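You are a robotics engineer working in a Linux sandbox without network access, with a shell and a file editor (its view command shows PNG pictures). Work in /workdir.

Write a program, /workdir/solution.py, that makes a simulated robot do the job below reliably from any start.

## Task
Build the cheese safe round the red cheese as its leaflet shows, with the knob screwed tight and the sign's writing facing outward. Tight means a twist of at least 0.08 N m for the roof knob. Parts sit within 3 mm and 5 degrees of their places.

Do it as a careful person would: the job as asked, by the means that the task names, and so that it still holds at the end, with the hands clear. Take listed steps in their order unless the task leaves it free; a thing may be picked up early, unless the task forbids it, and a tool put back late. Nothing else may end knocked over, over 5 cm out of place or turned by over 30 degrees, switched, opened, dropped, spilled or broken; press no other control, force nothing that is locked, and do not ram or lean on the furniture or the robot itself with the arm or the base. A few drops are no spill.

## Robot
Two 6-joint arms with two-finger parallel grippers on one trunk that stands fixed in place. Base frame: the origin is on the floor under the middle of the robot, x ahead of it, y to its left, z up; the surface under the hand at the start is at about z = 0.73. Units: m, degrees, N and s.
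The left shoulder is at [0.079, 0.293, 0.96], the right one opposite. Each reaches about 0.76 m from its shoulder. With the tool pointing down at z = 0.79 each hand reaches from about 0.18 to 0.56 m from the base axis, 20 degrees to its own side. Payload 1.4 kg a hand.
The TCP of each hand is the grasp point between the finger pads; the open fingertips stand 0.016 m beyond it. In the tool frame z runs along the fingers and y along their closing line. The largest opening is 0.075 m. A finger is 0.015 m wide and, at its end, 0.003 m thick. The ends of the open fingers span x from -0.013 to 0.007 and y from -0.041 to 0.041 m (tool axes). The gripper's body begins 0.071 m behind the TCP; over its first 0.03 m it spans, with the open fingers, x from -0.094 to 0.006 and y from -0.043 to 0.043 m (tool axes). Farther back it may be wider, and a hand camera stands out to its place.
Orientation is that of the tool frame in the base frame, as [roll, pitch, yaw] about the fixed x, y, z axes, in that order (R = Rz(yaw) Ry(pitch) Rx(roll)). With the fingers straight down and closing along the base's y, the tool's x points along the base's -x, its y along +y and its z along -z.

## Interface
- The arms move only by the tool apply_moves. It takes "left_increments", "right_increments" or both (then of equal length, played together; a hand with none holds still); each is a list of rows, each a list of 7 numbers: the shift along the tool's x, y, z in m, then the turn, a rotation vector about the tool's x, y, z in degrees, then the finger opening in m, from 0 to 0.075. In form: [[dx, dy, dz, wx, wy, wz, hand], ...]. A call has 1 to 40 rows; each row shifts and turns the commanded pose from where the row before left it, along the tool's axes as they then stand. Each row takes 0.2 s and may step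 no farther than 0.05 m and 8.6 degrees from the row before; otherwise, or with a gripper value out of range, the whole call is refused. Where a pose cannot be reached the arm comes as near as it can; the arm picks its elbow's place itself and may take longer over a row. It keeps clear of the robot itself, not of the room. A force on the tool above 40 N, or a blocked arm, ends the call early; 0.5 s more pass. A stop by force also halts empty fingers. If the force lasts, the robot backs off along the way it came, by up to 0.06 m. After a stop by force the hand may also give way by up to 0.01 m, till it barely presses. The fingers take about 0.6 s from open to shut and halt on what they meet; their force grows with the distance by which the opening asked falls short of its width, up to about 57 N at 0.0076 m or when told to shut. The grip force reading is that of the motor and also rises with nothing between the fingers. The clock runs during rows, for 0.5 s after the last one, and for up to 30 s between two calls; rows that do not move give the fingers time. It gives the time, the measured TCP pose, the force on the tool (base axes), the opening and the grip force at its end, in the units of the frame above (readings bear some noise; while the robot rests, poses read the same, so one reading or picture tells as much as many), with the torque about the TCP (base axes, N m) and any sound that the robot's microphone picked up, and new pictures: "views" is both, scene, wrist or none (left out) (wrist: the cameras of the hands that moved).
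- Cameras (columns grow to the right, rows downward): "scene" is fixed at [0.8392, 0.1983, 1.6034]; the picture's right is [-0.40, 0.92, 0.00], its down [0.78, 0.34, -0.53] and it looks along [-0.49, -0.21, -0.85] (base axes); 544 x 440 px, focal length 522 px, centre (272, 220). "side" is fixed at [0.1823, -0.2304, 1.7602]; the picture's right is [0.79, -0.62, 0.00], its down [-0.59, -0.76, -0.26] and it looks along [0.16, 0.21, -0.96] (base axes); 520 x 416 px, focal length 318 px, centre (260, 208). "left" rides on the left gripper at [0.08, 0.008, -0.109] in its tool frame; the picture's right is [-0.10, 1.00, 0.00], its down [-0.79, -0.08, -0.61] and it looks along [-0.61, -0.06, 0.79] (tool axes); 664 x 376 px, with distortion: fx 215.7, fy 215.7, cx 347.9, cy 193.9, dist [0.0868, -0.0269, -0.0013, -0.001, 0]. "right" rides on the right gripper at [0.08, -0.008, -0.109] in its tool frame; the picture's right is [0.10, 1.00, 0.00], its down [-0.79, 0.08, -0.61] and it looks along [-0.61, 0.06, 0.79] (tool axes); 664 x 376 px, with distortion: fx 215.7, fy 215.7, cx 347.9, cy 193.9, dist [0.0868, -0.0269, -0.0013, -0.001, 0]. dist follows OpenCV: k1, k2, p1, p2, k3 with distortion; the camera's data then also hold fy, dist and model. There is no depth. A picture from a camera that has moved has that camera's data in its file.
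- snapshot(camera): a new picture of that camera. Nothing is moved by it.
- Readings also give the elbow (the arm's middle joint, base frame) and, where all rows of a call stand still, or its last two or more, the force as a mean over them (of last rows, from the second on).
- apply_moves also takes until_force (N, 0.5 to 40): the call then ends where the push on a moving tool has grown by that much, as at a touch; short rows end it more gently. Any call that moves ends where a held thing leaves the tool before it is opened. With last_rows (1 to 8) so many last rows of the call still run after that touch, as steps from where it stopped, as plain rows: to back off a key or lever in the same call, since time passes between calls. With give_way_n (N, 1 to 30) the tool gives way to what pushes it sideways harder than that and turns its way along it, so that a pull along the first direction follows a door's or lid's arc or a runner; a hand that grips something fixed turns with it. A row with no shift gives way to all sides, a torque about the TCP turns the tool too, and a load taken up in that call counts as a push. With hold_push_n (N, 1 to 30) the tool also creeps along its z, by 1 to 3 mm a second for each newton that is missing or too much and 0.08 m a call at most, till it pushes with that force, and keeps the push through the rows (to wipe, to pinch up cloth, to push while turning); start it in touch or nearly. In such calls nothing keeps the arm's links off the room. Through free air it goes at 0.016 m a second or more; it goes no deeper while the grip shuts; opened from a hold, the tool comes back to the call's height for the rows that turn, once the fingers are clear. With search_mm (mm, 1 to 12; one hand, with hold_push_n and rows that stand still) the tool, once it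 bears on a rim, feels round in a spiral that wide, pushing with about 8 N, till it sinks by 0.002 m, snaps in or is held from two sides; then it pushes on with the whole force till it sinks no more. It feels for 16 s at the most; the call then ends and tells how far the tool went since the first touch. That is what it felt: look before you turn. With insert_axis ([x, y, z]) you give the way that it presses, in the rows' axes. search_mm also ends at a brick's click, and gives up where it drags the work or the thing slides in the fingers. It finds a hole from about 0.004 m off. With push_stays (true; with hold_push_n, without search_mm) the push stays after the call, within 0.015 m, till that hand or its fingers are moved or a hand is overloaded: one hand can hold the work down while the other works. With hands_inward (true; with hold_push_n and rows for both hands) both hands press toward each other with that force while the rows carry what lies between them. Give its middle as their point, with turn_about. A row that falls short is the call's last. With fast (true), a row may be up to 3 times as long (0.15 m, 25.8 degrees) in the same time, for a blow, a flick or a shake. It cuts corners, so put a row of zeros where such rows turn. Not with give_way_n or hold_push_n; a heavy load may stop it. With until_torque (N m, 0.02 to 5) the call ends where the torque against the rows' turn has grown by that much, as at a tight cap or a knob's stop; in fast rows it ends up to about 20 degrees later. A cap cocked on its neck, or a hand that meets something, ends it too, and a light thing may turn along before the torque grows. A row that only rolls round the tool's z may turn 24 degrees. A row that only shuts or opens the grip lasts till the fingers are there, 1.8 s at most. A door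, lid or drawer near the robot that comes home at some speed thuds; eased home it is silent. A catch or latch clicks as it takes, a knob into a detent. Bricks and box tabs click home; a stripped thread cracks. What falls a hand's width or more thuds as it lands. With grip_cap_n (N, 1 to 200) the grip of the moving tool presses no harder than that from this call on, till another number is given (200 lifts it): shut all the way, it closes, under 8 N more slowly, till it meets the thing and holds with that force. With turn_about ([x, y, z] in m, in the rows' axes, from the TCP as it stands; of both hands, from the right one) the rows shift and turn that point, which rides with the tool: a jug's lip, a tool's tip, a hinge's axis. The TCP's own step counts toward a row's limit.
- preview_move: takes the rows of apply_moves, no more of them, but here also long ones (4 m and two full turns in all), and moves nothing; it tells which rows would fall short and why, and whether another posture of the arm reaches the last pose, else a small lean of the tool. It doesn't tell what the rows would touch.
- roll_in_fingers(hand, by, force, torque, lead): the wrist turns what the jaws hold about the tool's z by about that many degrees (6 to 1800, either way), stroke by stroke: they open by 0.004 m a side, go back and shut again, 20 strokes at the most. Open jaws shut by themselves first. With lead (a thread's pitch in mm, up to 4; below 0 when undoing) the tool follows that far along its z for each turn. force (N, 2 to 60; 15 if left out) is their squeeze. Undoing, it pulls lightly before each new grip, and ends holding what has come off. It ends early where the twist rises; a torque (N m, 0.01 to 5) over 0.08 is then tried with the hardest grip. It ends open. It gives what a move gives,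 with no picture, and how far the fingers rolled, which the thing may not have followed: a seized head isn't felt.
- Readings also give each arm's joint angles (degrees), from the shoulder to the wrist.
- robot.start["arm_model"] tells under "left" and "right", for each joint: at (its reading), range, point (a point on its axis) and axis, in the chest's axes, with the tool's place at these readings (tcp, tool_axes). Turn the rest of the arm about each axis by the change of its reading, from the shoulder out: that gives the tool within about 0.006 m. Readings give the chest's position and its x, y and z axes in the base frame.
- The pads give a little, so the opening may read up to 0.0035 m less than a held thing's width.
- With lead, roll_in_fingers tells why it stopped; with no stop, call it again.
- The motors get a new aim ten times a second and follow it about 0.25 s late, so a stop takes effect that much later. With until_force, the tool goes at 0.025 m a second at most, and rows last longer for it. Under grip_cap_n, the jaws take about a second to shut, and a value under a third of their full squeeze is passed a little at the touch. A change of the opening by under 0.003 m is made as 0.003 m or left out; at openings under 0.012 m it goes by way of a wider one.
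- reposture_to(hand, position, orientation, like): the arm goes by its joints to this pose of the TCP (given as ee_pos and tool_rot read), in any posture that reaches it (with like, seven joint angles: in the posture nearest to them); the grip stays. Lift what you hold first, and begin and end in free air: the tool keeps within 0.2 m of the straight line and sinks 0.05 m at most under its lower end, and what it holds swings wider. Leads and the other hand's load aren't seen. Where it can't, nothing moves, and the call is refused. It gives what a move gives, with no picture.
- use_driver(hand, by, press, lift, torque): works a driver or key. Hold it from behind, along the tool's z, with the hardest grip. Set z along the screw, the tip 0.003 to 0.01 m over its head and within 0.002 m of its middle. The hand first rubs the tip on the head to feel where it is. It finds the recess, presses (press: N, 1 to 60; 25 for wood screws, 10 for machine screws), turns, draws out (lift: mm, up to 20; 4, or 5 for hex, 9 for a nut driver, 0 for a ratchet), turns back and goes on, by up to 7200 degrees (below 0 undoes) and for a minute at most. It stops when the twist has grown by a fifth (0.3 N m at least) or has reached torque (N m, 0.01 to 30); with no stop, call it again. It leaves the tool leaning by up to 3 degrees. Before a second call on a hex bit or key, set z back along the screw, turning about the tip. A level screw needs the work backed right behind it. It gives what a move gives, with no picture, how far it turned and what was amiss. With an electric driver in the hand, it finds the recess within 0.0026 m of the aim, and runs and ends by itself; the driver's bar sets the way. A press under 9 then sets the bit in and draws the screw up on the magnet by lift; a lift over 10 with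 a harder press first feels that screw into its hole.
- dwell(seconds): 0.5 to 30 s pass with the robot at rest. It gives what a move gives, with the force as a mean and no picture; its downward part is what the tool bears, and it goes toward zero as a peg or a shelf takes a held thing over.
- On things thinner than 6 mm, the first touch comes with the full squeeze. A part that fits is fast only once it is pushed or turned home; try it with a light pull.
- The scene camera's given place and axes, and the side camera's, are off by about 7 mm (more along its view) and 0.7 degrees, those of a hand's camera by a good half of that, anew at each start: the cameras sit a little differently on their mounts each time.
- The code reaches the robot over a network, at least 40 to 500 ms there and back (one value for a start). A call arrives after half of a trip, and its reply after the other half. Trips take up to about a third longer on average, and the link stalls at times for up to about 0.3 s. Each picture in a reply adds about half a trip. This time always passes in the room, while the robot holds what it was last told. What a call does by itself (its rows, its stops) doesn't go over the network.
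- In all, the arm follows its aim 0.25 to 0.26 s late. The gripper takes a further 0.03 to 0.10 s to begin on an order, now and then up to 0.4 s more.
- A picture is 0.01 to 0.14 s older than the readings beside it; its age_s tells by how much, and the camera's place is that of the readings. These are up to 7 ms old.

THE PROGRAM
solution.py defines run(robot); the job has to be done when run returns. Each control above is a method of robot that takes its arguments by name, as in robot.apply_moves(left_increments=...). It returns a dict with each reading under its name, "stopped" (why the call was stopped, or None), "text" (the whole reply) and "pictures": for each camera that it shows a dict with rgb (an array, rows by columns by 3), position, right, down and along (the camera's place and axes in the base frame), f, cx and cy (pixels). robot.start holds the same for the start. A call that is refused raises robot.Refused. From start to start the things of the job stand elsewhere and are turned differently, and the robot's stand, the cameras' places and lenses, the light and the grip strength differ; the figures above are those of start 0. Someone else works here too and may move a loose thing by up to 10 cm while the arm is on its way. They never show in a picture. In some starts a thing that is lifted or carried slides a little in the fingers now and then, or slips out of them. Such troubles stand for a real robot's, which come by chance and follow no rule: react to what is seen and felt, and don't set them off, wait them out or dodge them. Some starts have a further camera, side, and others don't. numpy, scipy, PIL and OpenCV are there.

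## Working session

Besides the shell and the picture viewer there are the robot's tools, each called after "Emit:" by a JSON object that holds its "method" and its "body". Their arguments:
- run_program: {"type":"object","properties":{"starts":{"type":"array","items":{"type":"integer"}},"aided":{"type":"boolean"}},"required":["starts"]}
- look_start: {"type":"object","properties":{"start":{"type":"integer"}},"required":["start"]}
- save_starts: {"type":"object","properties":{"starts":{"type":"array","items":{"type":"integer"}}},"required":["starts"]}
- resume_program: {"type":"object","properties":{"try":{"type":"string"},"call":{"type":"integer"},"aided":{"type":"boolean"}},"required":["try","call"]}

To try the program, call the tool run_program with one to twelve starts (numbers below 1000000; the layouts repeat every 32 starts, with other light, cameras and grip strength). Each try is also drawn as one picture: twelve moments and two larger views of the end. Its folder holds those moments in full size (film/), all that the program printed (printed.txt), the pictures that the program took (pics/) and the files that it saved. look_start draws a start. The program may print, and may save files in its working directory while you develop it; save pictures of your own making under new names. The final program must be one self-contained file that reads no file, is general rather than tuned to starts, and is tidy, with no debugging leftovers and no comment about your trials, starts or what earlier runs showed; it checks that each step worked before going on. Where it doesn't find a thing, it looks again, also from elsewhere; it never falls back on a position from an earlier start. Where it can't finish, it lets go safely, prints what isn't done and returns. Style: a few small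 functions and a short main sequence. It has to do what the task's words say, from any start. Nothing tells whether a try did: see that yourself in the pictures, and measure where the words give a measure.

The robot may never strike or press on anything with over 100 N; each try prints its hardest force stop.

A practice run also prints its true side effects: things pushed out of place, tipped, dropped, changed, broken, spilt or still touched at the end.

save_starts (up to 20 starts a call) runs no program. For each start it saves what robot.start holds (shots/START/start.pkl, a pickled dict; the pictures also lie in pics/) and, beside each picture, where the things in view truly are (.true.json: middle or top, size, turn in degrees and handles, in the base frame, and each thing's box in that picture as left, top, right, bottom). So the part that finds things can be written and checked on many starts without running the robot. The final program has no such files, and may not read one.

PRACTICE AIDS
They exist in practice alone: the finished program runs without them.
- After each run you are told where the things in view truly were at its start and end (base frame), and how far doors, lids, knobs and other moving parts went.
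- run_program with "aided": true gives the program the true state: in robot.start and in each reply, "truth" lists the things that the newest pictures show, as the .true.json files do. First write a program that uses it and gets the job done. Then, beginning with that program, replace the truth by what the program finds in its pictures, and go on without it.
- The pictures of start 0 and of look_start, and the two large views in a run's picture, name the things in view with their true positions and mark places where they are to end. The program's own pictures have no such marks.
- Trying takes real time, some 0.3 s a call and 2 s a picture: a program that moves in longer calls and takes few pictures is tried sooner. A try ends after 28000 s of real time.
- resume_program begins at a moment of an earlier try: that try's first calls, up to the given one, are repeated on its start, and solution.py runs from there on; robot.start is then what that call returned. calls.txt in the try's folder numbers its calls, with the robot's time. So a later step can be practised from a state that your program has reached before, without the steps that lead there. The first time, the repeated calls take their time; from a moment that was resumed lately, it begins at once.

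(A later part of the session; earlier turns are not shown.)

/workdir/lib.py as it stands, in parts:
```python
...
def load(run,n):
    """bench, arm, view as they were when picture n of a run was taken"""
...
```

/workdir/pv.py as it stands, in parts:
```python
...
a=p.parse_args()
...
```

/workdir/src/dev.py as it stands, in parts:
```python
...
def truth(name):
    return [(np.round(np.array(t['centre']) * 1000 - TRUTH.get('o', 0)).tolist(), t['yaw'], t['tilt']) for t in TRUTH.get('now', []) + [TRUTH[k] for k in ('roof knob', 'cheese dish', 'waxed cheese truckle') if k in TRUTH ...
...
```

```bash
cd /workdir && awk '/===== screen 2/,/trouble/' runs/024_start13/dev.log | sed 's/  */ /g' | cut -c1-220 | head -70; python3 pv.py 024_start13 66-73 -c 2
```

```text
[181] ===== screen 2 call 181 real 377
[181] grip screen left [ 0. 0. 88.] lean 45 head -90 0 merit 32
[181] travel right spare 0.0 2
[182] right 2 rows tool [ -72.65 -241.56 160.35] lag [ 0.01 -0.04 0.37] F [0.8 0.6 0.5] w 0.1 t 425.0
[182] travel left spare 0.0 14
[183] left 14 rows tool [-77.96 249.36 145.34] lag [ 0.36 -1.79 3.59] F [-1. 1.2 1.6] w 27.0 t 429.4
[184] picture 66 left
[184] fit 66 look m 0.85 n 793 s 1.0 [ 0.05 0.96 0.86 -0.03 0. -0.08]
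[184] fit 66 refit:screen m 0.84 n 131 s 0.3 [-0.03 0.11 -0.01 -0.01 0.13 -0.03]
[184] hover screen [ 0.06 0.12 -0.01 -0.01 0.13 -0.03] true-believed [ 0. -0.1 0. ] yaw -90.0 tilt 0
[185] left 6 rows tool [-77.15 251.82 104.95] lag [ 0.99 -0.19 3.7 ] F [3.6 1. 0.2] w 27.0 t 432.4
[186] left 9 rows tool [-78.73 251.72 101.35] lag [-0.58 -0.19 0.14] F [ 0.5 -0.2 -0.8] w 27.0 t 435.0
[187] picture 67 left
[187] fit 67 look m 0.82 n 782 s 0.9 [ 0.59 0.12 -0.41 0.01 0.21 0.18]
[188] left 9 rows tool [-78.54 251.86 100.68] lag [-1.26 -0.4 -0.22] F [0.9 0.4 0.4] w 27.0 t 438.6
[189] left 3 rows {'grip_cap_n': 200} tool [-78.37 251.91 100.93] lag [-1.16 -0.3 -0.02] F [-1.3 -0.3 -0.2] w 6.0 t 440.2
[189] gripped screen 6.0
[190] picture 68 left
[190] fit 68 look m 0.81 n 789 s 0.5 [-0.07 0.15 0.43 -0.06 -0.04 0.05]
[191] left 6 rows tool [-78.91 251.7 132.18] lag [-2.07 -0.81 -3.71] F [ 0.6 0.2 -2.5] w 6.0 t 443.3
[192] picture 69 left
[192] fit 69 look m 0.87 n 729 s 1.0 [-0.18 0.55 0.78 0.02 0.02 0.12]
[192] follow 69 screen m 0.71 [-0.1 0.05 0.06 0.05 0.01 0.42] true-believed [-1.1 -0.2 -0.1] yaw -90.0 tilt 0 0.71/107 0.61/112 0.58/126 0.60/142 0.71/111 0.53/135
[192] travel left spare 0.0 35
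[193] left 35 rows tool [-34.12 -27.58 228.32] lag [-1.59 1.43 -5.51] F [-3.7 6.6 -3. ] w 6.0 t 455.2
[194] left 1 rows tool [-32.81 -27.19 223.7 ] lag [-1.31 0.27 -5.32] F [ 5. -7.5 1.6] w 6.0 t 456.2
[195] left 9 rows tool [-33.14 -26.53 224.85] lag [-1.59 0.94 -4.21] F [ 1.5 -3.7 1.9] w 6.0 t 458.9
[196] picture 70 left
[196] fit 70 look m 0.81 n 340 s 3.7 [ 3.03 2.81 2.16 0.69 -0.03 -0.02]
[196] fit 70 refit:base m 0.83 n 339 s 2.5 [ 1.39 -0.04 0.08 -0.02 -0.01 0.4 ]
[197] picture 71 right
[197] fit 71 look m 0.64 n 704 s 3.2 [ 2.69 0.22 -2.32 -0.02 -0.3 -0. ]
[197] fit 71 watch m 0.67 n 587 s 2.2 [ 0.08 1.98 -0.26 -0.05 -0.21 -0.14]
[197] follow 70 screen m 0.67 [ 1.75 -0.78 0.82 -0.17 -0.15 -0.32] true-believed [-1.5 1.2 0.3] yaw 0.0 tilt 0 0.67/243 0.67/243 0.59/255 0.58/275 0.67/243 0.61/246
[198] left 28 rows tool [-36.86 -24.61 198.25] lag [ 1.72 -3.17 2.58] F [-3.7 5.6 -1.7] w 6.0 t 467.9
[198] hop [ -8.72 3.74 -17.76 1.3 2.32 -0.23]
[199] left 22 rows tool [-35.4 -24.78 130.91] lag [ 12.56 -10.39 38.4 ] F [ 0.2 -1.2 7.3] w 6.0 t 473.2
[199] pressed [-4.12 2.59 9.86 0.55 0.37 -0.14] true-believed [-1. -0.2 1. ] yaw 1.0 tilt 1
[200] left 4 rows tool [-34.4 -25.69 132.62] lag [-0.25 -1.01 6.61] F [ 4.5 -6.6 0.8] w 6.0 t 474.9
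[201] left 3 rows tool [-33.58 -25.35 132.07] lag [ 0.45 -0.81 6.01] F [ 0.5 -1.9 1. ] w 27.0 t 476.5
[202] left 8 rows tool [-32.9 -26.2 175.27] lag [ 0.6 -0.98 -1.89] F [-2.5 3.4 -1.6] w 27.0 t 479.0
[203] picture 72 left
[203] fit 72 look m 0.58 n 518 s 2.9 [ 2.28 1.13 1.97 0.52 -0.28 -0.09]
[203] fit 72 refit:base m 0.53 n 610 s 1.4 [ 2.71 0.28 0.01 0.02 -0. 0.04]
[203] fit 72 refit:screen m 0.82 n 96 s 2.2 [ 0.71 0.48 5.49 1.4 -0.38 0.37]
[203] settled screen 0.8166624873757166 [ 1.02 1.63 5.5 1.4 -0.38 0.37] true-believed [-8.3 1.2 5.3] yaw 1.0 tilt 1
[203] trouble the screen is not seated
```

View /workdir/v/a.png

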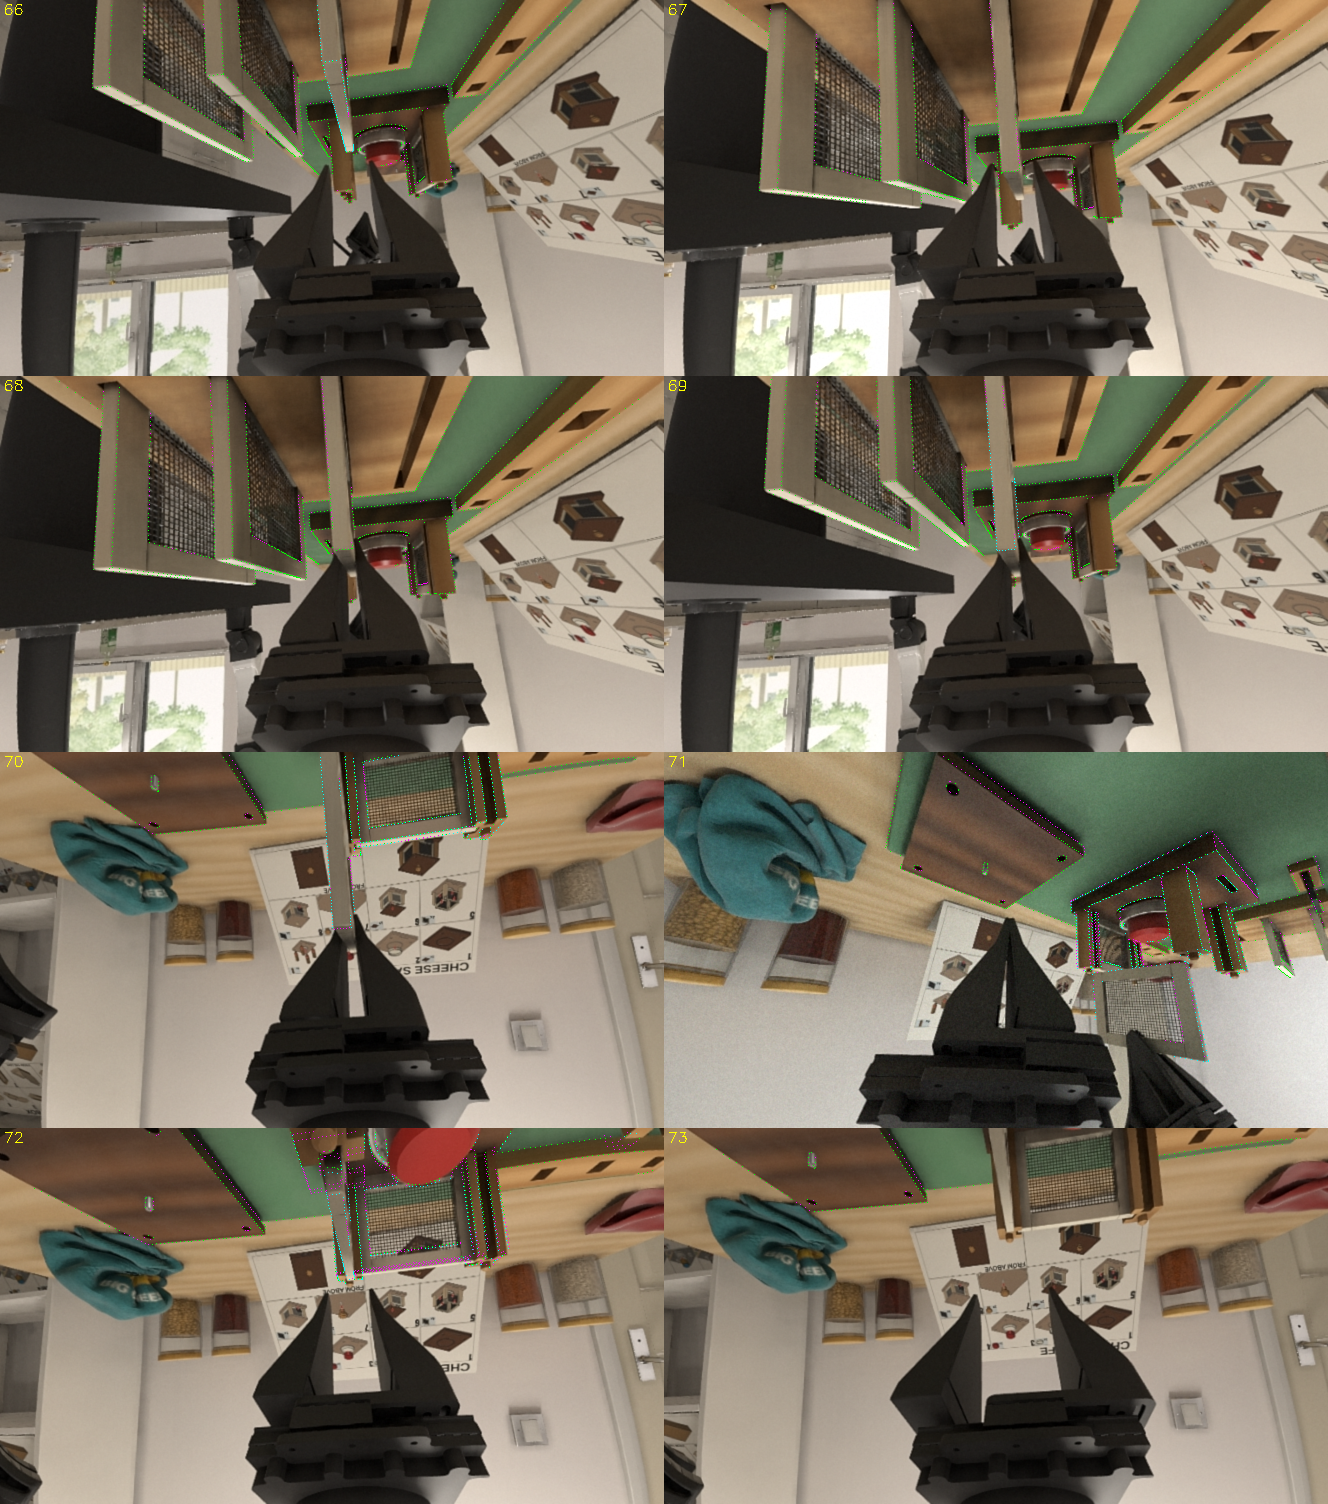

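```bash
cd /workdir && cat > tr.py <<'E'
import sys,pickle,glob,numpy as np
np.set_printoptions(precision=1,suppress=True,linewidth=200)
d=sorted(glob.glob('/workdir/runs/'+sys.argv[1]+'*'))[0]
T=dict(pickle.load(open(d+'/truth.pkl','rb')))
pat=sys.argv[2].split(',')
for n in map(int,sys.argv[3:]):
    print(n,' | '.join('%s %s y%s t%s'%(t[0][-12:],t[1],t[2],t[3]) for t in T[n] if any(p in t[0] for p in pat)))
E
python3 tr.py 024_start13 base,post,screen 70 71 72 73; python3 pv.py 024_start13 72 73 -c 2 -s 2.5 -r 260,0,540,200
```

```text
70 corner post [-95.  98.  78.] y-89.0 t0 | corner post [-94. -26.  78.] y1.0 t0 | corner post [29. 99. 78.] y-180.0 t0 | corner post [ 30. -26.  78.] y91.0 t0 | fly screen [-170.  252.   60.] y-90.0 t0 | fly screen [-124.  252.   60.] y-90.0 t0 | fly screen [-34. -28. 185.] y0.0 t0 | fly screen [29. 37. 81.] y-89.0 t0 | se safe base [-43.  36.  24.] y-90.0 t0
71 corner post [-95.  98.  78.] y-89.0 t0 | corner post [-94. -26.  78.] y1.0 t0 | corner post [29. 99. 78.] y-180.0 t0 | corner post [ 30. -26.  78.] y91.0 t0 | fly screen [-170.  252.   60.] y-90.0 t0 | fly screen [-124.  252.   60.] y-90.0 t0 | fly screen [-34. -28. 185.] y0.0 t0 | fly screen [29. 37. 81.] y-89.0 t0 | se safe base [-43.  36.  24.] y-90.0 t0
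72 corner post [-95.  98.  78.] y-89.0 t0 | corner post [-99. -26.  79.] y0.0 t6 | corner post [33. 99. 79.] y-180.0 t4 | corner post [ 34. -26.  79.] y90.0 t5 | fly screen [-170.  252.   60.] y-90.0 t0 | fly screen [-124.  252.   60.] y-90.0 t0 | fly screen [-35. -25.  92.] y1.0 t1 | fly screen [34. 37. 81.] y-89.0 t4 | se safe base [-43.  36.  24.] y-90.0 t0
73 corner post [-95.  98.  78.] y-89.0 t0 | corner post [-99. -26.  79.] y0.0 t6 | corner post [33. 99. 79.] y-180.0 t4 | corner post [ 34. -26.  79.] y90.0 t5 | fly screen [-170.  252.   60.] y-90.0 t0 | fly screen [-124.  252.   60.] y-90.0 t0 | fly screen [-35. -25.  92.] y1.0 t1 | fly screen [34. 37. 81.] y-89.0 t4 | se safe base [-43.  36.  24.] y-90.0 t0
```

View /workdir/v/a.png

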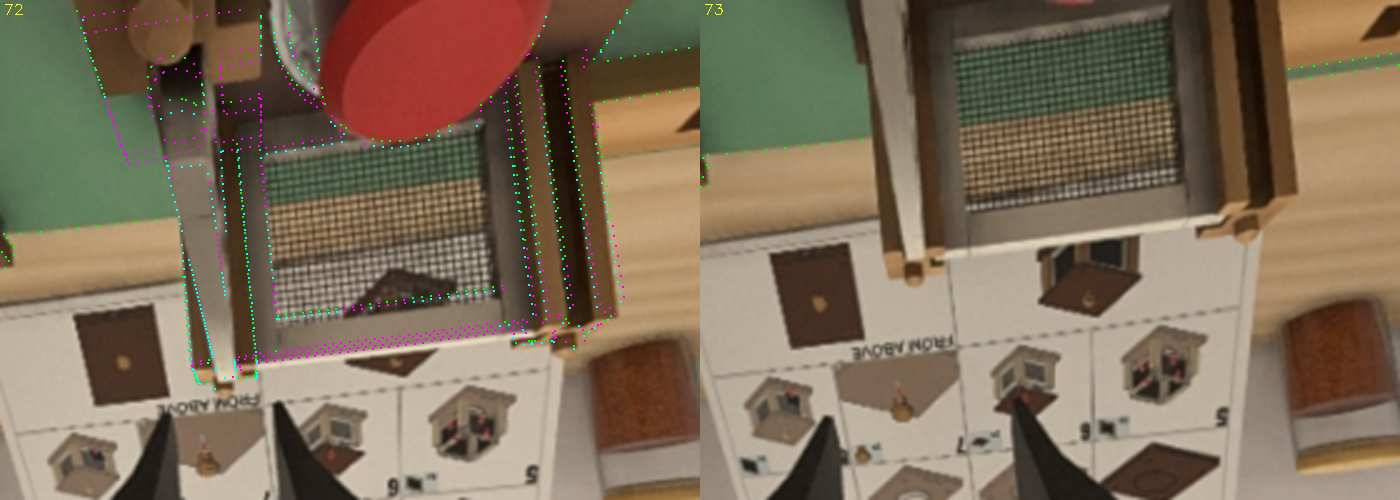

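```bash
cd /workdir && for s in 31 16 24; do echo "--- $s"; grep -n "=====\|hop\|pressed\|settled screen\|picture" runs/024_start$s/dev.log | awk '/===== screen 1/,/===== roof/' | grep -B3 "hop\|pressed\|settled\|=====" | grep -v "^--" | sed 's/  */ /g; s/\(\.[0-9]\)[0-9]*/\1/g;s/^[0-9]*://' | awk '/picture/{p=$3; next}{print p, $0}' | cut -c1-140 | head -32; done
```

```text
--- 31
 [159] ===== screen 1 call 159 real 330
60 [175] hop [ -4.2 7.8 -21.5 2.2 1.5 0.3 ]
60 [176] pressed [-1.1 3.3 -3.3 0.7 0.2 0.0] true-believed [ 0.3 -1.2 3.2] yaw -90.0 tilt 0
61 [180] settled screen 0.8 [-0.0 0. -2.4 0. -0.5 0.8] true-believed [-0. 1.9 2.3] yaw -90.0 tilt 0
61 [180] ===== screen 2 call 180 real 374
67 [196] hop [-1.1 1.3 -1.7 0.1 0.0 -0.2]
67 [197] hop [ -7.6 5.3 -19.0 1.4 1.9 -0.2]
67 [198] pressed [-3.2 -0.0 -2.8 0.0 0.5 0.0] true-believed [-0.7 0.6 2.6] yaw -1.0 tilt 1
68 [202] settled screen 0.7 [-1.7 0.2 5.0 -0.5 2.4 -2.1] true-believed [-3.3 -1.2 -5.4] yaw -1.0 tilt 0
76 [228] hop [ 0.5 0.4 -3.6 -0.1 0.1 0.0]
76 [229] pressed [ 14.4 -15.5 28.7 -2.7 -3.8 -0.0] true-believed [25.6 -1.4 12.1] yaw 4.0 tilt 48
77 [233] settled screen None [0. 0. 0. 0. 0. 0.] true-believed [ -2.1 -7.7 -33.3] yaw 91.0 tilt 90
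110 [320] ===== clear
110 [322] ===== end real 609 s cpu 148
--- 16
 [208] ===== screen 1 call 208 real 426
72 [224] hop [-0.8 -0.7 -1.3 -0.3 0.1 -0.0]
72 [225] hop [ -4.1 8.1 -20.3 2.3 1.5 0.8]
72 [226] pressed [-1.9 1.1 -4.4 -0.1 0.6 -0.1] true-believed [ 2. -1.8 4.2] yaw -91.0 tilt 0
73 [230] settled screen 1.0 [ 0.1 -0.3 1.8 -0.2 0.4 0.7] true-believed [ 0.5 0. -1.8] yaw -91.0 tilt 0
73 [230] ===== screen 2 call 230 real 481
79 [247] hop [ -8.6 4.7 -21.1 1.6 2.0 -0.1]
79 [248] pressed [-3.3 2.6 -5.2 0.6 0.6 0.3 ] true-believed [ 4.3 -1.3 5.3] yaw -2.0 tilt 0
80 [252] settled screen 0.9 [ 0.0 0.1 -0.2 -0.3 -0.0 -0.2] true-believed [1.1 0.4 0.5] yaw -2.0 tilt 0
80 [252] ===== screen 3 call 252 real 534
86 [269] hop [ -8.0 4.4 -15.4 1.4 2.2 0.0]
86 [270] pressed [-8.9 6.3 -2.5 1.1 1.6 0.0] true-believed [ 2. -0.6 3.8] yaw -1.0 tilt 2
87 [274] settled screen 0.9 [ 0.0 0.5 -1.0 -1.4 -0.0 -0.1] true-believed [-2.5 1.9 1.2] yaw -1.0 tilt 0
87 [274] ===== screen 4 call 274 real 583
93 [290] hop [ -5.8 4.4 -13.5 1.5 1.3 0.0]
93 [291] pressed [-7.6 7.2 -2.2 1.2 1.1 0.1] true-believed [2. 1.4 3.4] yaw -91.0 tilt 2
94 [295] settled screen 0.7 [-2.6 -0.7 1.5 -0.4 -0.3 0.0] true-believed [ 0.6 5.9 -1.4] yaw -91.0 tilt 0
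94 [295] ===== roof call 295 real 627
--- 24
 [231] ===== screen 1 call 231 real 487
84 [246] hop [ -3.6 7.3 -20.9 2.0 1.6 0.8]
84 [247] pressed [ 0.0 3.0 -1.0 0.4 0.2 0.3] true-believed [-0.3 -0.2 1. ] yaw -90.0 tilt 0
85 [251] settled screen None [0. 0. 0. 0. 0. 0.] true-believed [ 1. 1.9 -0.2] yaw -90.0 tilt 0
93 [277] hop [ 0.1 -1.4 -2.0 -0.4 -0.1 -0.0]
93 [278] hop [ -3.6 8.3 -22.7 2.1 1.3 0.4]
93 [279] pressed [-0.8 2.6 -1.4 0.6 -0.0 0.1] true-believed [2.2 0.7 1.3] yaw -90.0 tilt 0
94 [283] settled screen 1.0 [ 0.1 0.2 -0.0 0.2 0.2 0.4] true-believed [ 1.9 1.5 -0.2] yaw -90.0 tilt 0
94 [283] ===== screen 2 call 283 real 603
100 [300] hop [-5.6 -1.0 -9.7 -0.4 1.4 0.1]
100 [301] pressed [-3.0 0.3 8.9 0.0 0.2 -0.1] true-believed [ 0.7 -0.2 1.3] yaw 180.0 tilt 0
101 [305] settled screen 0.9 [-0.2 -0.1 5.9 0.6 0.4 1.0] true-believed [-0.8 -0.3 4.2] yaw 180.0 tilt 0
111 [334] hop [-3.0 -1.6 -9.5 -0.3 1.0 -0.0]
111 [335] pressed [-2.4 -0.4 -0.5 -0.2 0.3 0.1] true-believed [1.1 1.4 0.7] yaw 180.0 tilt 0
112 [339] settled screen 0.9 [-0.2 0.1 1.6 -0.2 0.2 0.1] true-believed [-0.8 0.9 -1.4] yaw 180.0 tilt 0
112 [339] ===== screen 3 call 339 real 722
118 [356] hop [ -7.4 5.3 -18.7 1.5 2.0 0.1]
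118 [357] pressed [-1.6 1.9 -0.9 0.1 0.4 0.1] true-believed [0.5 0.2 0.6] yaw 0.0 tilt 0
119 [361] settled screen 0.9 [-1.0 0.2 -1.4 -0.6 0.7 0.9] true-believed [-0.1 1.8 1. ] yaw 0.0 tilt 0
119 [361] ===== screen 4 call 361 real 773
125 [377] hop [-0.4 1.5 -0.5 0.0 -0.0 -0. ]
125 [378] hop [-0.2 1.3 -0.4 0.0 -0.1 0.0]
127 [383] hop [ -5.0 7.6 -18.5 1.9 1.4 -0.0]
127 [384] pressed [-3.6 3.2 8.2 0.3 0.5 -0.0] true-believed [3.5 0.3 0.8] yaw -91.0 tilt 1
128 [388] settled screen 0.7 [-0.1 -1.6 3.8 -1.9 -0.3 -0.6] true-believed [1.1 6.2 5.4] yaw -91.0 tilt 1
136 [414] hop [-0.0 2.9 1.5 0.2 -0.1 0.4 ]
136 [415] hop [ 2.2 4.0 -6.0 0.8 -0.2 0.2]
136 [416] pressed [ 7.5 -29.0 37.8 -5.5 -2.6 -0.8] true-believed [ 2.5 31.5 22.5] yaw -89.0 tilt 39
137 [420] settled screen 0.6 [ 0.6 0.0 0.1 0.1 1.5 -2.1] true-believed [-3.1 9.9 63.9] yaw -84.0 tilt 42
137 [420] ===== roof call 420 real 918
```

```bash
cd /workdir && python3 tr.py 024_start31 base,post,screen 67 68 69 76 77;  python3 tr.py 024_start16 base,post,screen 86 87 93 94 ; python3 tr.py 024_start24 base,post,screen 100 101 127 128; awk '/===== screen 2/,/settled screen None/' runs/024_start31/dev.log | sed 's/  */ /g; s/\(\.[0-9]\)[0-9]*/\1/g' | cut -c1-170 | tail -52
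```

```text
67 corner post [-121.  131.   78.] y-91.0 t0 | corner post [-122.    7.   78.] y0.0 t0 | corner post [  3. 130.  78.] y180.0 t0 | corner post [ 2.  6. 78.] y89.0 t0 | fly screen [-170.  252.   60.] y-90.0 t0 | fly screen [-124.  252.   60.] y-90.0 t0 | fly screen [-61.   6. 185.] y0.0 t0 | fly screen [ 2. 69. 81.] y-90.0 t0 | se safe base [-70.  68.  24.] y-90.0 t0
68 corner post [-121.  131.   78.] y-91.0 t0 | corner post [-122.    7.   78.] y0.0 t0 | corner post [  3. 130.  78.] y180.0 t0 | corner post [ 2.  5. 78.] y89.0 t0 | fly screen [-170.  252.   60.] y-90.0 t0 | fly screen [-124.  252.   60.] y-90.0 t0 | fly screen [-61.   6.  81.] y-1.0 t0 | fly screen [ 2. 69. 81.] y-90.0 t0 | se safe base [-70.  68.  24.] y-90.0 t0
69 corner post [-121.  131.   78.] y-91.0 t0 | corner post [-122.    7.   78.] y0.0 t0 | corner post [  3. 130.  78.] y180.0 t0 | corner post [ 2.  5. 78.] y89.0 t0 | fly screen [-170.  252.   60.] y-90.0 t0 | fly screen [-124.  252.   60.] y-90.0 t0 | fly screen [-61.   6.  81.] y-1.0 t0 | fly screen [ 2. 69. 81.] y-90.0 t0 | se safe base [-70.  68.  24.] y-90.0 t0
76 corner post [-121.  131.   78.] y-91.0 t0 | corner post [-122.    6.   78.] y-2.0 t0 | corner post [  3. 130.  78.] y180.0 t0 | corner post [ 2.  5. 78.] y90.0 t0 | fly screen [-170.  252.   60.] y-90.0 t0 | fly screen [-124.  252.   60.] y-90.0 t0 | fly screen [-56.   8. 187.] y1.0 t0 | fly screen [ 3. 69. 81.] y-90.0 t0 | se safe base [-70.  68.  24.] y-90.0 t0
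77 corner post [-125.  126.   78.] y-89.0 t0 | corner post [-122.    2.   78.] y-1.0 t0 | corner post [ -1. 129.  78.] y-179.0 t0 | corner post [ 2.  5. 78.] y92.0 t0 | fly screen [-170.  252.   60.] y-90.0 t0 | fly screen [-124.  252.   60.] y-90.0 t0 | fly screen [-57.  -3.  48.] y91.0 t90 | fly screen [ 0. 67. 81.] y-89.0 t0 | se safe base [-72.  65.  24.] y-89.0 t0
86 corner post [-65. 173.  22.] y89.0 t90 | corner post [-125.    9.   78.] y-1.0 t0 | corner post [  2. 130.  78.] y179.0 t0 | corner post [-1.  6. 78.] y88.0 t0 | fly screen [-170.  252.   60.] y-90.0 t0 | fly screen [-61. 130. 187.] y-2.0 t0 | fly screen [-64.   7.  81.] y-2.0 t0 | fly screen [ 1. 67. 81.] y-91.0 t0 | se safe base [-72.  69.  24.] y-91.0 t0
87 corner post [-65. 173.  22.] y89.0 t90 | corner post [-125.    9.   78.] y-1.0 t0 | corner post [  2. 130.  78.] y178.0 t0 | corner post [-1.  6. 78.] y88.0 t0 | fly screen [-170.  252.   60.] y-90.0 t0 | fly screen [-65. 134.  81.] y-1.0 t0 | fly screen [-64.   7.  81.] y-2.0 t0 | fly screen [ 1. 67. 81.] y-91.0 t0 | se safe base [-72.  69.  24.] y-91.0 t0
93 corner post [-65. 173.  22.] y89.0 t90 | corner post [-125.    9.   78.] y-1.0 t0 | corner post [  2. 130.  78.] y178.0 t0 | corner post [-1.  6. 78.] y88.0 t0 | fly screen [-123.   69.  189.] y-91.0 t0 | fly screen [-65. 134.  81.] y-1.0 t0 | fly screen [-64.   7.  81.] y-2.0 t0 | fly screen [ 1. 67. 81.] y-91.0 t0 | se safe base [-72.  69.  24.] y-91.0 t0
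94 corner post [-65. 173.  22.] y89.0 t90 | corner post [-125.    8.   78.] y-1.0 t0 | corner post [  2. 130.  78.] y178.0 t0 | corner post [-1.  6. 78.] y88.0 t0 | fly screen [-127.   75.   81.] y-91.0 t0 | fly screen [-65. 134.  81.] y-1.0 t0 | fly screen [-63.   7.  81.] y-1.0 t0 | fly screen [ 1. 67. 81.] y-91.0 t0 | se safe base [-72.  69.  24.] y-91.0 t0
100 corner post [-62.  62.  78.] y-92.0 t0 | corner post [-62. -62.  78.] y1.0 t0 | corner post [62. 62. 78.] y180.0 t0 | corner post [ 62. -62.  78.] y91.0 t0 | fly screen [-170.  252.   60.] y-90.0 t0 | fly screen [-124.  252.   60.] y-90.0 t0 | fly screen [ -4. -63. 188.] y-180.0 t0 | fly screen [62.  0. 81.] y-90.0 t0 | se safe base [-11.   0.  24.] y-90.0 t0
101 corner post [-62.  62.  78.] y-92.0 t0 | corner post [-67. -63.  79.] y0.0 t6 | corner post [65. 62. 79.] y-180.0 t4 | corner post [ 67. -62.  79.] y90.0 t5 | fly screen [-170.  252.   60.] y-90.0 t0 | fly screen [-124.  252.   60.] y-90.0 t0 | fly screen [ -3. -63.  91.] y180.0 t0 | fly screen [66.  0. 81.] y-89.0 t4 | se safe base [-11.   0.  24.] y-90.0 t0
127 corner post [-62.  62.  78.] y-90.0 t0 | corner post [-62. -62.  78.] y0.0 t0 | corner post [62. 62. 78.] y179.0 t0 | corner post [ 62. -62.  78.] y90.0 t0 | fly screen [-61.   2. 188.] y-91.0 t0 | fly screen [-1. 63. 81.] y0.0 t0 | fly screen [ -1. -62.  81.] y180.0 t0 | fly screen [62.  0. 81.] y-90.0 t0 | se safe base [-11.   0.  24.] y-90.0 t0
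128 corner post [-62.  67.  79.] y-90.0 t6 | corner post [-62. -67.  79.] y0.0 t6 | corner post [62. 66. 79.] y-180.0 t4 | corner post [ 62. -65.  79.] y90.0 t4 | fly screen [-63.   3.  90.] y-91.0 t1 | fly screen [ 0. 66. 81.] y-1.0 t5 | fly screen [  0. -66.  81.] y-179.0 t5 | fly screen [62.  0. 81.] y-90.0 t0 | se safe base [-11.   0.  24.] y-90.0 t0
[209] picture 69 left
[209] fit 69 look m 0.8 n 216 s 1.2 [ 0.5 -0.2 0.8 0.2 -0.0 0.0]
[209] base [-54.6 66.5 0.3 -0.0 0.1 2.7] [([-70.0, 68.0, 24.0], -90.0, 0)]
[210] picture 70 left
[210] fit 70 look m 0.6 n 628 s 1.0 [ 0.4 0.4 0.4 0.1 -0.0 -0. ]
[210] search screen merit 1.0 (array([-59.9, 7.4, 39.4]), np.float64(3.8), 'true-believed [-4.1 -1.1 -5.3] yaw -1.0 tilt 0')
[210] grip screen left [ 0. 0. 88.] lean 40 head -2 3 merit 33
[210] travel right spare 0.0 2
[211] right 2 rows tool [ -93.8 -211.5 163.6 ] lag [ 1.0 -1.2 3.5] F [3.1 0.4 0.8] w 21.4 t 464.3
[212] right 3 rows tool [ -94.0 -210.2 161.5] lag [ 0.7 -0.0 1.5] F [-0.8 0.6 1. ] w 0.0 t 466.5
[212] travel left spare 0.0 2
[213] left 2 rows tool [-55.6 6.5 170.6] lag [-1.5 -0.4 3.9] F [-2.8 3.2 -0.9] w 25.9 t 467.5
[214] picture 71 left
[214] fit 71 look m 0.6 n 671 s 1.7 [ 1.2 0.9 1.1 0.2 0.0 -0.0]
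[214] fit 71 refit:screen m 0.7 n 104 s 0.3 [-0.1 -0.3 -0.4 -0.2 -0.4 0.0]
[214] hover screen [-0.4 -0.2 -0.3 -0.2 -0.4 0.0] true-believed [-4. -0.8 -4.9] yaw -1.0 tilt 0
[215] left 6 rows tool [-55.1 5.1 132.4] lag [-0.5 -1.6 5.8] F [ 1.6 -2.1 1.4] w 25.9 t 469.9
[216] left 9 rows tool [-55.2 4.8 130.1] lag [-0.7 -2.0 3.7 ] F [ 5.2 -6.5 -0.2] w 25.9 t 472.3
[217] picture 72 left
[217] fit 72 look m 0.5 n 753 s 1.1 [ 0.0 0.0 -0.6 -0.0 -0.2 -0.0]
[218] left 9 rows tool [-53.8 7.5 124.8] lag [ 0.6 0.9 -1.9] F [ 0.7 -1. -0.2] w 25.9 t 475.2
[219] left 3 rows {'grip_cap_n': 200} tool [-53.7 7.2 124.9] lag [ 0.8 0.6 -1.8] F [-1.3 0.2 -0.2] w 6.1 t 476.6
[219] gripped screen 6.1
[220] picture 73 left
[220] fit 73 look m 0.5 n 753 s 2.0 [ 2.0 0.2 1.0 0.1 -0.1 -0.0]
[221] left 6 rows tool [-54.9 5.3 153.3] lag [ 0.7 -0.0 -8.5] F [-0.6 1.2 -1.5] w 6.1 t 478.9
[222] picture 74 left
[222] fit 74 look m 0.5 n 732 s 1.5 [-1.2 0.7 -0.6 -0.0 0.1 -0.0]
[222] follow 74 screen m 0.6 [ 3.9 -1.9 -5.4 -0.6 -3.0 1.8] true-believed [-5.6 1.3 0.9] yaw -2.0 tilt 0 0.5/82 0.5/93 0.5/103 0.4/78 0.6/98 0.6/94
[222] travel left spare 0.0 6
[223] left 6 rows tool [-51.2 5.0 236.6] lag [-0.5 0.5 -0.6] F [ 3.8 -4.4 1.1] w 6.1 t 481.9
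[224] left 1 rows tool [-50.8 6.5 226.9] lag [-0.2 1.8 -6.3] F [ 2.5 -2.9 0.8] w 6.1 t 482.7
[225] left 9 rows tool [-49.5 5.1 232.8] lag [ 1.0 0.5 -0.3] F [ 5.6 -7. 1.7] w 6.1 t 485.2
[226] picture 75 left
[226] fit 75 look m 0.7 n 432 s 1.2 [-1.0 0.0 -0.7 -0.1 -0.2 -0.1 ]
[226] fit 75 refit:base m 0.6 n 416 s 2.1 [-0.9 0.1 -0.0 0.0 0.0 -0.4]
[227] picture 76 right
[227] fit 76 look m 0.6 n 778 s 1.1 [ 0.7 0.8 -0.6 -0.0 -0.0 -0.0]
[227] fit 76 watch m 0.6 n 628 s 2.7 [-2.3 0.2 0.6 0.0 -0.1 0.2]
[227] follow 75 screen m 0.7 [-1.2 1.8 -1.7 0.9 0. 0.6 ] true-believed [-5. 0.3 1.2] yaw 1.0 tilt 0 0.7/317 0.7/319 0.6/311 0.6/311 0.7/304 0.7/305
[228] left 27 rows tool [-50.1 5. 219.0] lag [ 6.7 -2.5 15.0] F [ 2.7 -3.9 5.6] w 6.1 t 493.1
[228] hop [ 0.5 0.4 -3.6 -0.1 0.1 0.0]
[229] left 23 rows tool [-43.0 -6.8 156.2] lag [ 21.7 -20.3 56.3] F [-6.9 3.8 9.3] w 6.2 t 498.3
[229] pressed [ 14.4 -15.5 28.7 -2.7 -3.8 -0.0] true-believed [25.6 -1.4 12.1] yaw 4.0 tilt 48
[230] left 6 rows tool [-58.5 -4.6 161.5] lag [ -5.2 -10.2 9.9] F [-7.2 3.7 1. ] w 6.1 t 500.1
[231] left 3 rows tool [-53.2 1.3 161.9] lag [ 0.1 -4.1 10.3] F [-2. 1. 0.8] w 27.0 t 501.5
[232] left 8 rows tool [-52.4 2.2 205.6] lag [ 0.7 0.9 -1.4 ] F [-1.3 1.9 -1.6] w 27.0 t 503.7
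[233] picture 77 left
[233] fit 77 look m 0.6 n 559 s 1.3 [ 0.8 -0.3 -0.5 -0.0 0.3 -0.0]
[233] fit 77 refit:base m 0.5 n 531 s 0.9 [-1.4 0.1 0.0 0.0 -0. -0.4]
[233] fit 77 refit:screen m 0.3 n 83 s 3.5 [ 0.0 -3.3 1.2 2.7 -0.3 -2.9]
[233] settled screen None [0. 0. 0. 0. 0. 0.] true-believed [ -2.1 -7.7 -33.3] yaw 91.0 tilt 90
```

```bash
cd /workdir && awk '/===== post 1/,/trouble/' runs/024_start16/dev.log | sed 's/  */ /g; s/\(\.[0-9]\)[0-9]*/\1/g' | cut -c1-250 | tail -14; grep -n "^8[4-7]\b\|^ *8[4-7]" runs/024_start16/calls.txt | cut -c1-200; cat runs/024_start16/printed.txt | head; awk '/===== post 4/,/settled/' runs/024_start16/dev.log | grep "follow\|hop\|pressed" | sed 's/  */ /g; s/\(\.[0-9]\)[0-9]*/\1/g' | cut -c1-200
```

```text
[81] fit 30 refit:base m 0.4 n 187 s 0.9 [ 0.0 -0.3 0.0 -0.0 0.0 0.0]
[82] picture 31 right
[82] fit 31 look m 0.7 n 780 s 1.6 [ 1.5 1.3 1.0 -0.0 0.0 0.0]
[82] fit 31 watch m 0.5 n 320 s 0.6 [-0.0 0.4 -0.0 -0.0 -0.0 0.0]
[82] follow 30 post m 0.7 [ 0.1 1.1 0.4 0.2 -0.2 -0.5] true-believed [-1. 0.2 0.3] yaw 89.0 tilt 0 0.7/376 0.7/378 0.6/357 0.6/352 0.7/377 0.6/381
[83] left 30 rows tool [ 0.6 3.3 107.0] lag [ 5.6 -7.1 8.0] F [ 9.1 -7. 1.2] w 23.0 t 194.7
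[83] hop [ 0.9 -0.0 -14.9 0.3 -0.1 -0.0]
[84] left 6 rows tool [ -1.3 3.2 104.7 ] lag [ 8.7 -13.1 32.8] F [ 8.7 -5.1 4.7] w 23.0 t 196.7
[84] pressed [-1.6 -0.8 -2.2 -0.1 0.2 -0.1] true-believed [0.6 1.7 3. ] yaw 90.0 tilt 0
[85] left 4 rows tool [ -0.4 4.0 106.0] lag [ 0.9 -1.3 6.5] F [-6.7 4.7 0.2] w 23.0 t 198.4
[86] left 3 rows tool [ -0.4 4.3 105.7] lag [ 0.9 -1.0 6.0] F [-1.3 0.7 0.2] w 44.2 t 200.0
[87] !! apply_moves stopped in row 8 (left hand): the force on the tool passed its limit at 40 N (the readings are from after the stop); the commanded pose is now the measured one ['stops so far: 1, the hardest at 40 N']
[87] !! stopped at [ -0.4 12.2 118.1] F [ 2.1 -1. -2.5]
[87] trouble stopped in row 8 (left hand): the force on the tool passed its limit at 40 N (the readings are from after the stop); the commanded pose is now the measured one
84:84 196.7 s apply_moves
85:85 198.4 s apply_moves
86:86 200.0 s apply_moves
87:87 202.5 s apply_moves
Trouble: stopped in row 8 (left hand): the force on the tool passed its limit at 40 N (the readings are from after the stop); the commanded pose is now the measured one.
Trouble: stopped in row 19 (right hand): the held thing left the tool; the commanded pose is now the measured one.
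Trouble: stopped in row 23 (right hand): the held thing left the tool; the commanded pose is now the measured one.
Trouble: stopped in row 20 (right hand): the held thing left the tool; the commanded pose is now the measured one.
Trouble: stopped in row 19 (right hand): the held thing left the tool; the commanded pose is now the measured one.
Trouble: stopped in row 20 (right hand): the held thing left the tool; the commanded pose is now the measured one.
[177] follow 61 post m 0.6 [-0.5 0.1 -5.1 0.2 0.3 0. ] true-believed [-1.7 -0.9 5.7] yaw -90.0 tilt 1 0.6/208 0.6/201 0.6/204 0.5/182 0.6/214 0.6/202
[182] follow 62 post m 0.5 [-0.6 -0.0 0.9 -0.0 -0.2 -0.0] true-believed [0.9 0.3 5.1] yaw -92.0 tilt 1 0.5/276 0.5/273 0.5/267 0.4/255 0.5/273 0.5/270
[183] hop [-3.6 1.8 -4.9 0.5 0.7 -0.0]
[184] pressed [-3.7 2.0 7.9 0.2 0.3 -0.1] true-believed [ 0.1 -0.2 7.7] yaw -92.0 tilt 0
[187] hop [-4.4 0.5 -5.5 0.4 0.6 -0.1]
[188] pressed [-3.4 1.6 7.5 0.2 0.4 -0.1] true-believed [0.8 0.2 8. ] yaw -92.0 tilt 0
[194] follow 64 post m 0.5 [ 0.2 -0.0 0.1 -0.0 -0.1 -0.0] true-believed [ 0.2 -0.3 5. ] yaw -91.0 tilt 0 0.5/274 0.5/273 0.5/270 0.4/265 0.5/277 0.5/269
[195] hop [-3.3 0.9 -4.7 0.3 0.4 -0.0]
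[196] pressed [-3.9 0.8 8.1 0.1 0.3 0. ] true-believed [0.4 1.1 7.4] yaw -91.0 tilt 0
[199] hop [-2.7 1.5 -5.0 0.4 0.7 0.0]
[200] pressed [-3.4 0.3 7.9 -0.1 0.2 -0.1] true-believed [0.9 1.4 7.5] yaw -91.0 tilt 0
[203] hop [-3.7 1.1 -5.6 0.5 0.6 -0.1]
[204] pressed [-3.8 1.7 7.4 0.1 0.4 -0.1] true-believed [1.2 1.2 8.1] yaw -91.0 tilt 0
```

```bash
cd /workdir && awk '/===== post 1/,/trouble/' runs/024_start24/dev.log | grep "fit \|hop\|pressed\|settled" | sed 's/  */ /g; s/\(\.[0-9]\)[0-9]*/\1/g' | cut -c1-200 | tail -12; python3 tr.py 024_start24 base 24 25 26 27; python3 pv.py 024_start24 25-27 -c 2 -o v/a.png;  python3 pv.py 024_start16 59-62 -c 2 -o v/b.png; python3 - <<'E'
import cv2,numpy as np
cv2.imwrite('/workdir/v/a.png',np.vstack([cv2.imread('/workdir/v/a.png'),cv2.imread('/workdir/v/b.png')]))
E
```

```text
[63] fit 27 look m 0.8 n 747 s 0.7 [-0.3 -0.5 0.0 -0.0 0.1 0.0]
[65] fit 28 look m 0.8 n 373 s 0.5 [-0.0 0.5 -0.0 0.0 0.0 0.0]
[69] fit 29 look m 0.6 n 240 s 1.3 [-1.4 -0.7 1.7 0.0 -0.3 -0.2]
[69] fit 29 refit:base m 0.6 n 118 s 0.6 [ 0. 0.0 -0.0 0.0 0.0 -0.1]
[70] fit 30 look m 0.7 n 657 s 1.2 [ 0.5 -0.6 1.1 -0.0 0.1 0.3 ]
[70] fit 30 watch m 0.6 n 299 s 0.7 [ 0.2 -0.1 0.2 0.0 0.0 0.1]
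[71] hop [ 0.8 3.7 -14.8 1. 0.1 0.2 ]
[72] pressed [-0.4 3.0 -1.3 0.6 0.3 0.1] true-believed [ 0.4 -2.2 2.1] yaw 90.0 tilt 0
[76] fit 31 look m 0.7 n 199 s 1.1 [ 0.2 -0.4 -1.8 0.0 0.0 -0.0]
[76] fit 31 refit:base m 0.5 n 50 s 2.2 [-2.2 -2.1 0.0 0.0 -0.0 -1.5]
[76] fit 31 refit:post m 0.8 n 184 s 3.2 [ 3.7 2.8 0.4 -1.0 0.0 -0.0]
[76] settled post 0.8 [ 3.7 2.0 0.4 -1.0 0.0 -0.0] true-believed [0.4 1.5 0.3] yaw 90.0 tilt 0
24 se safe base [-11.   0.  24.] y-90.0 t0
25 se safe base [-11.   0.  24.] y-90.0 t0
26 se safe base [-11.   0.  24.] y-90.0 t0
27 se safe base [-11.   0.  24.] y-90.0 t0
```

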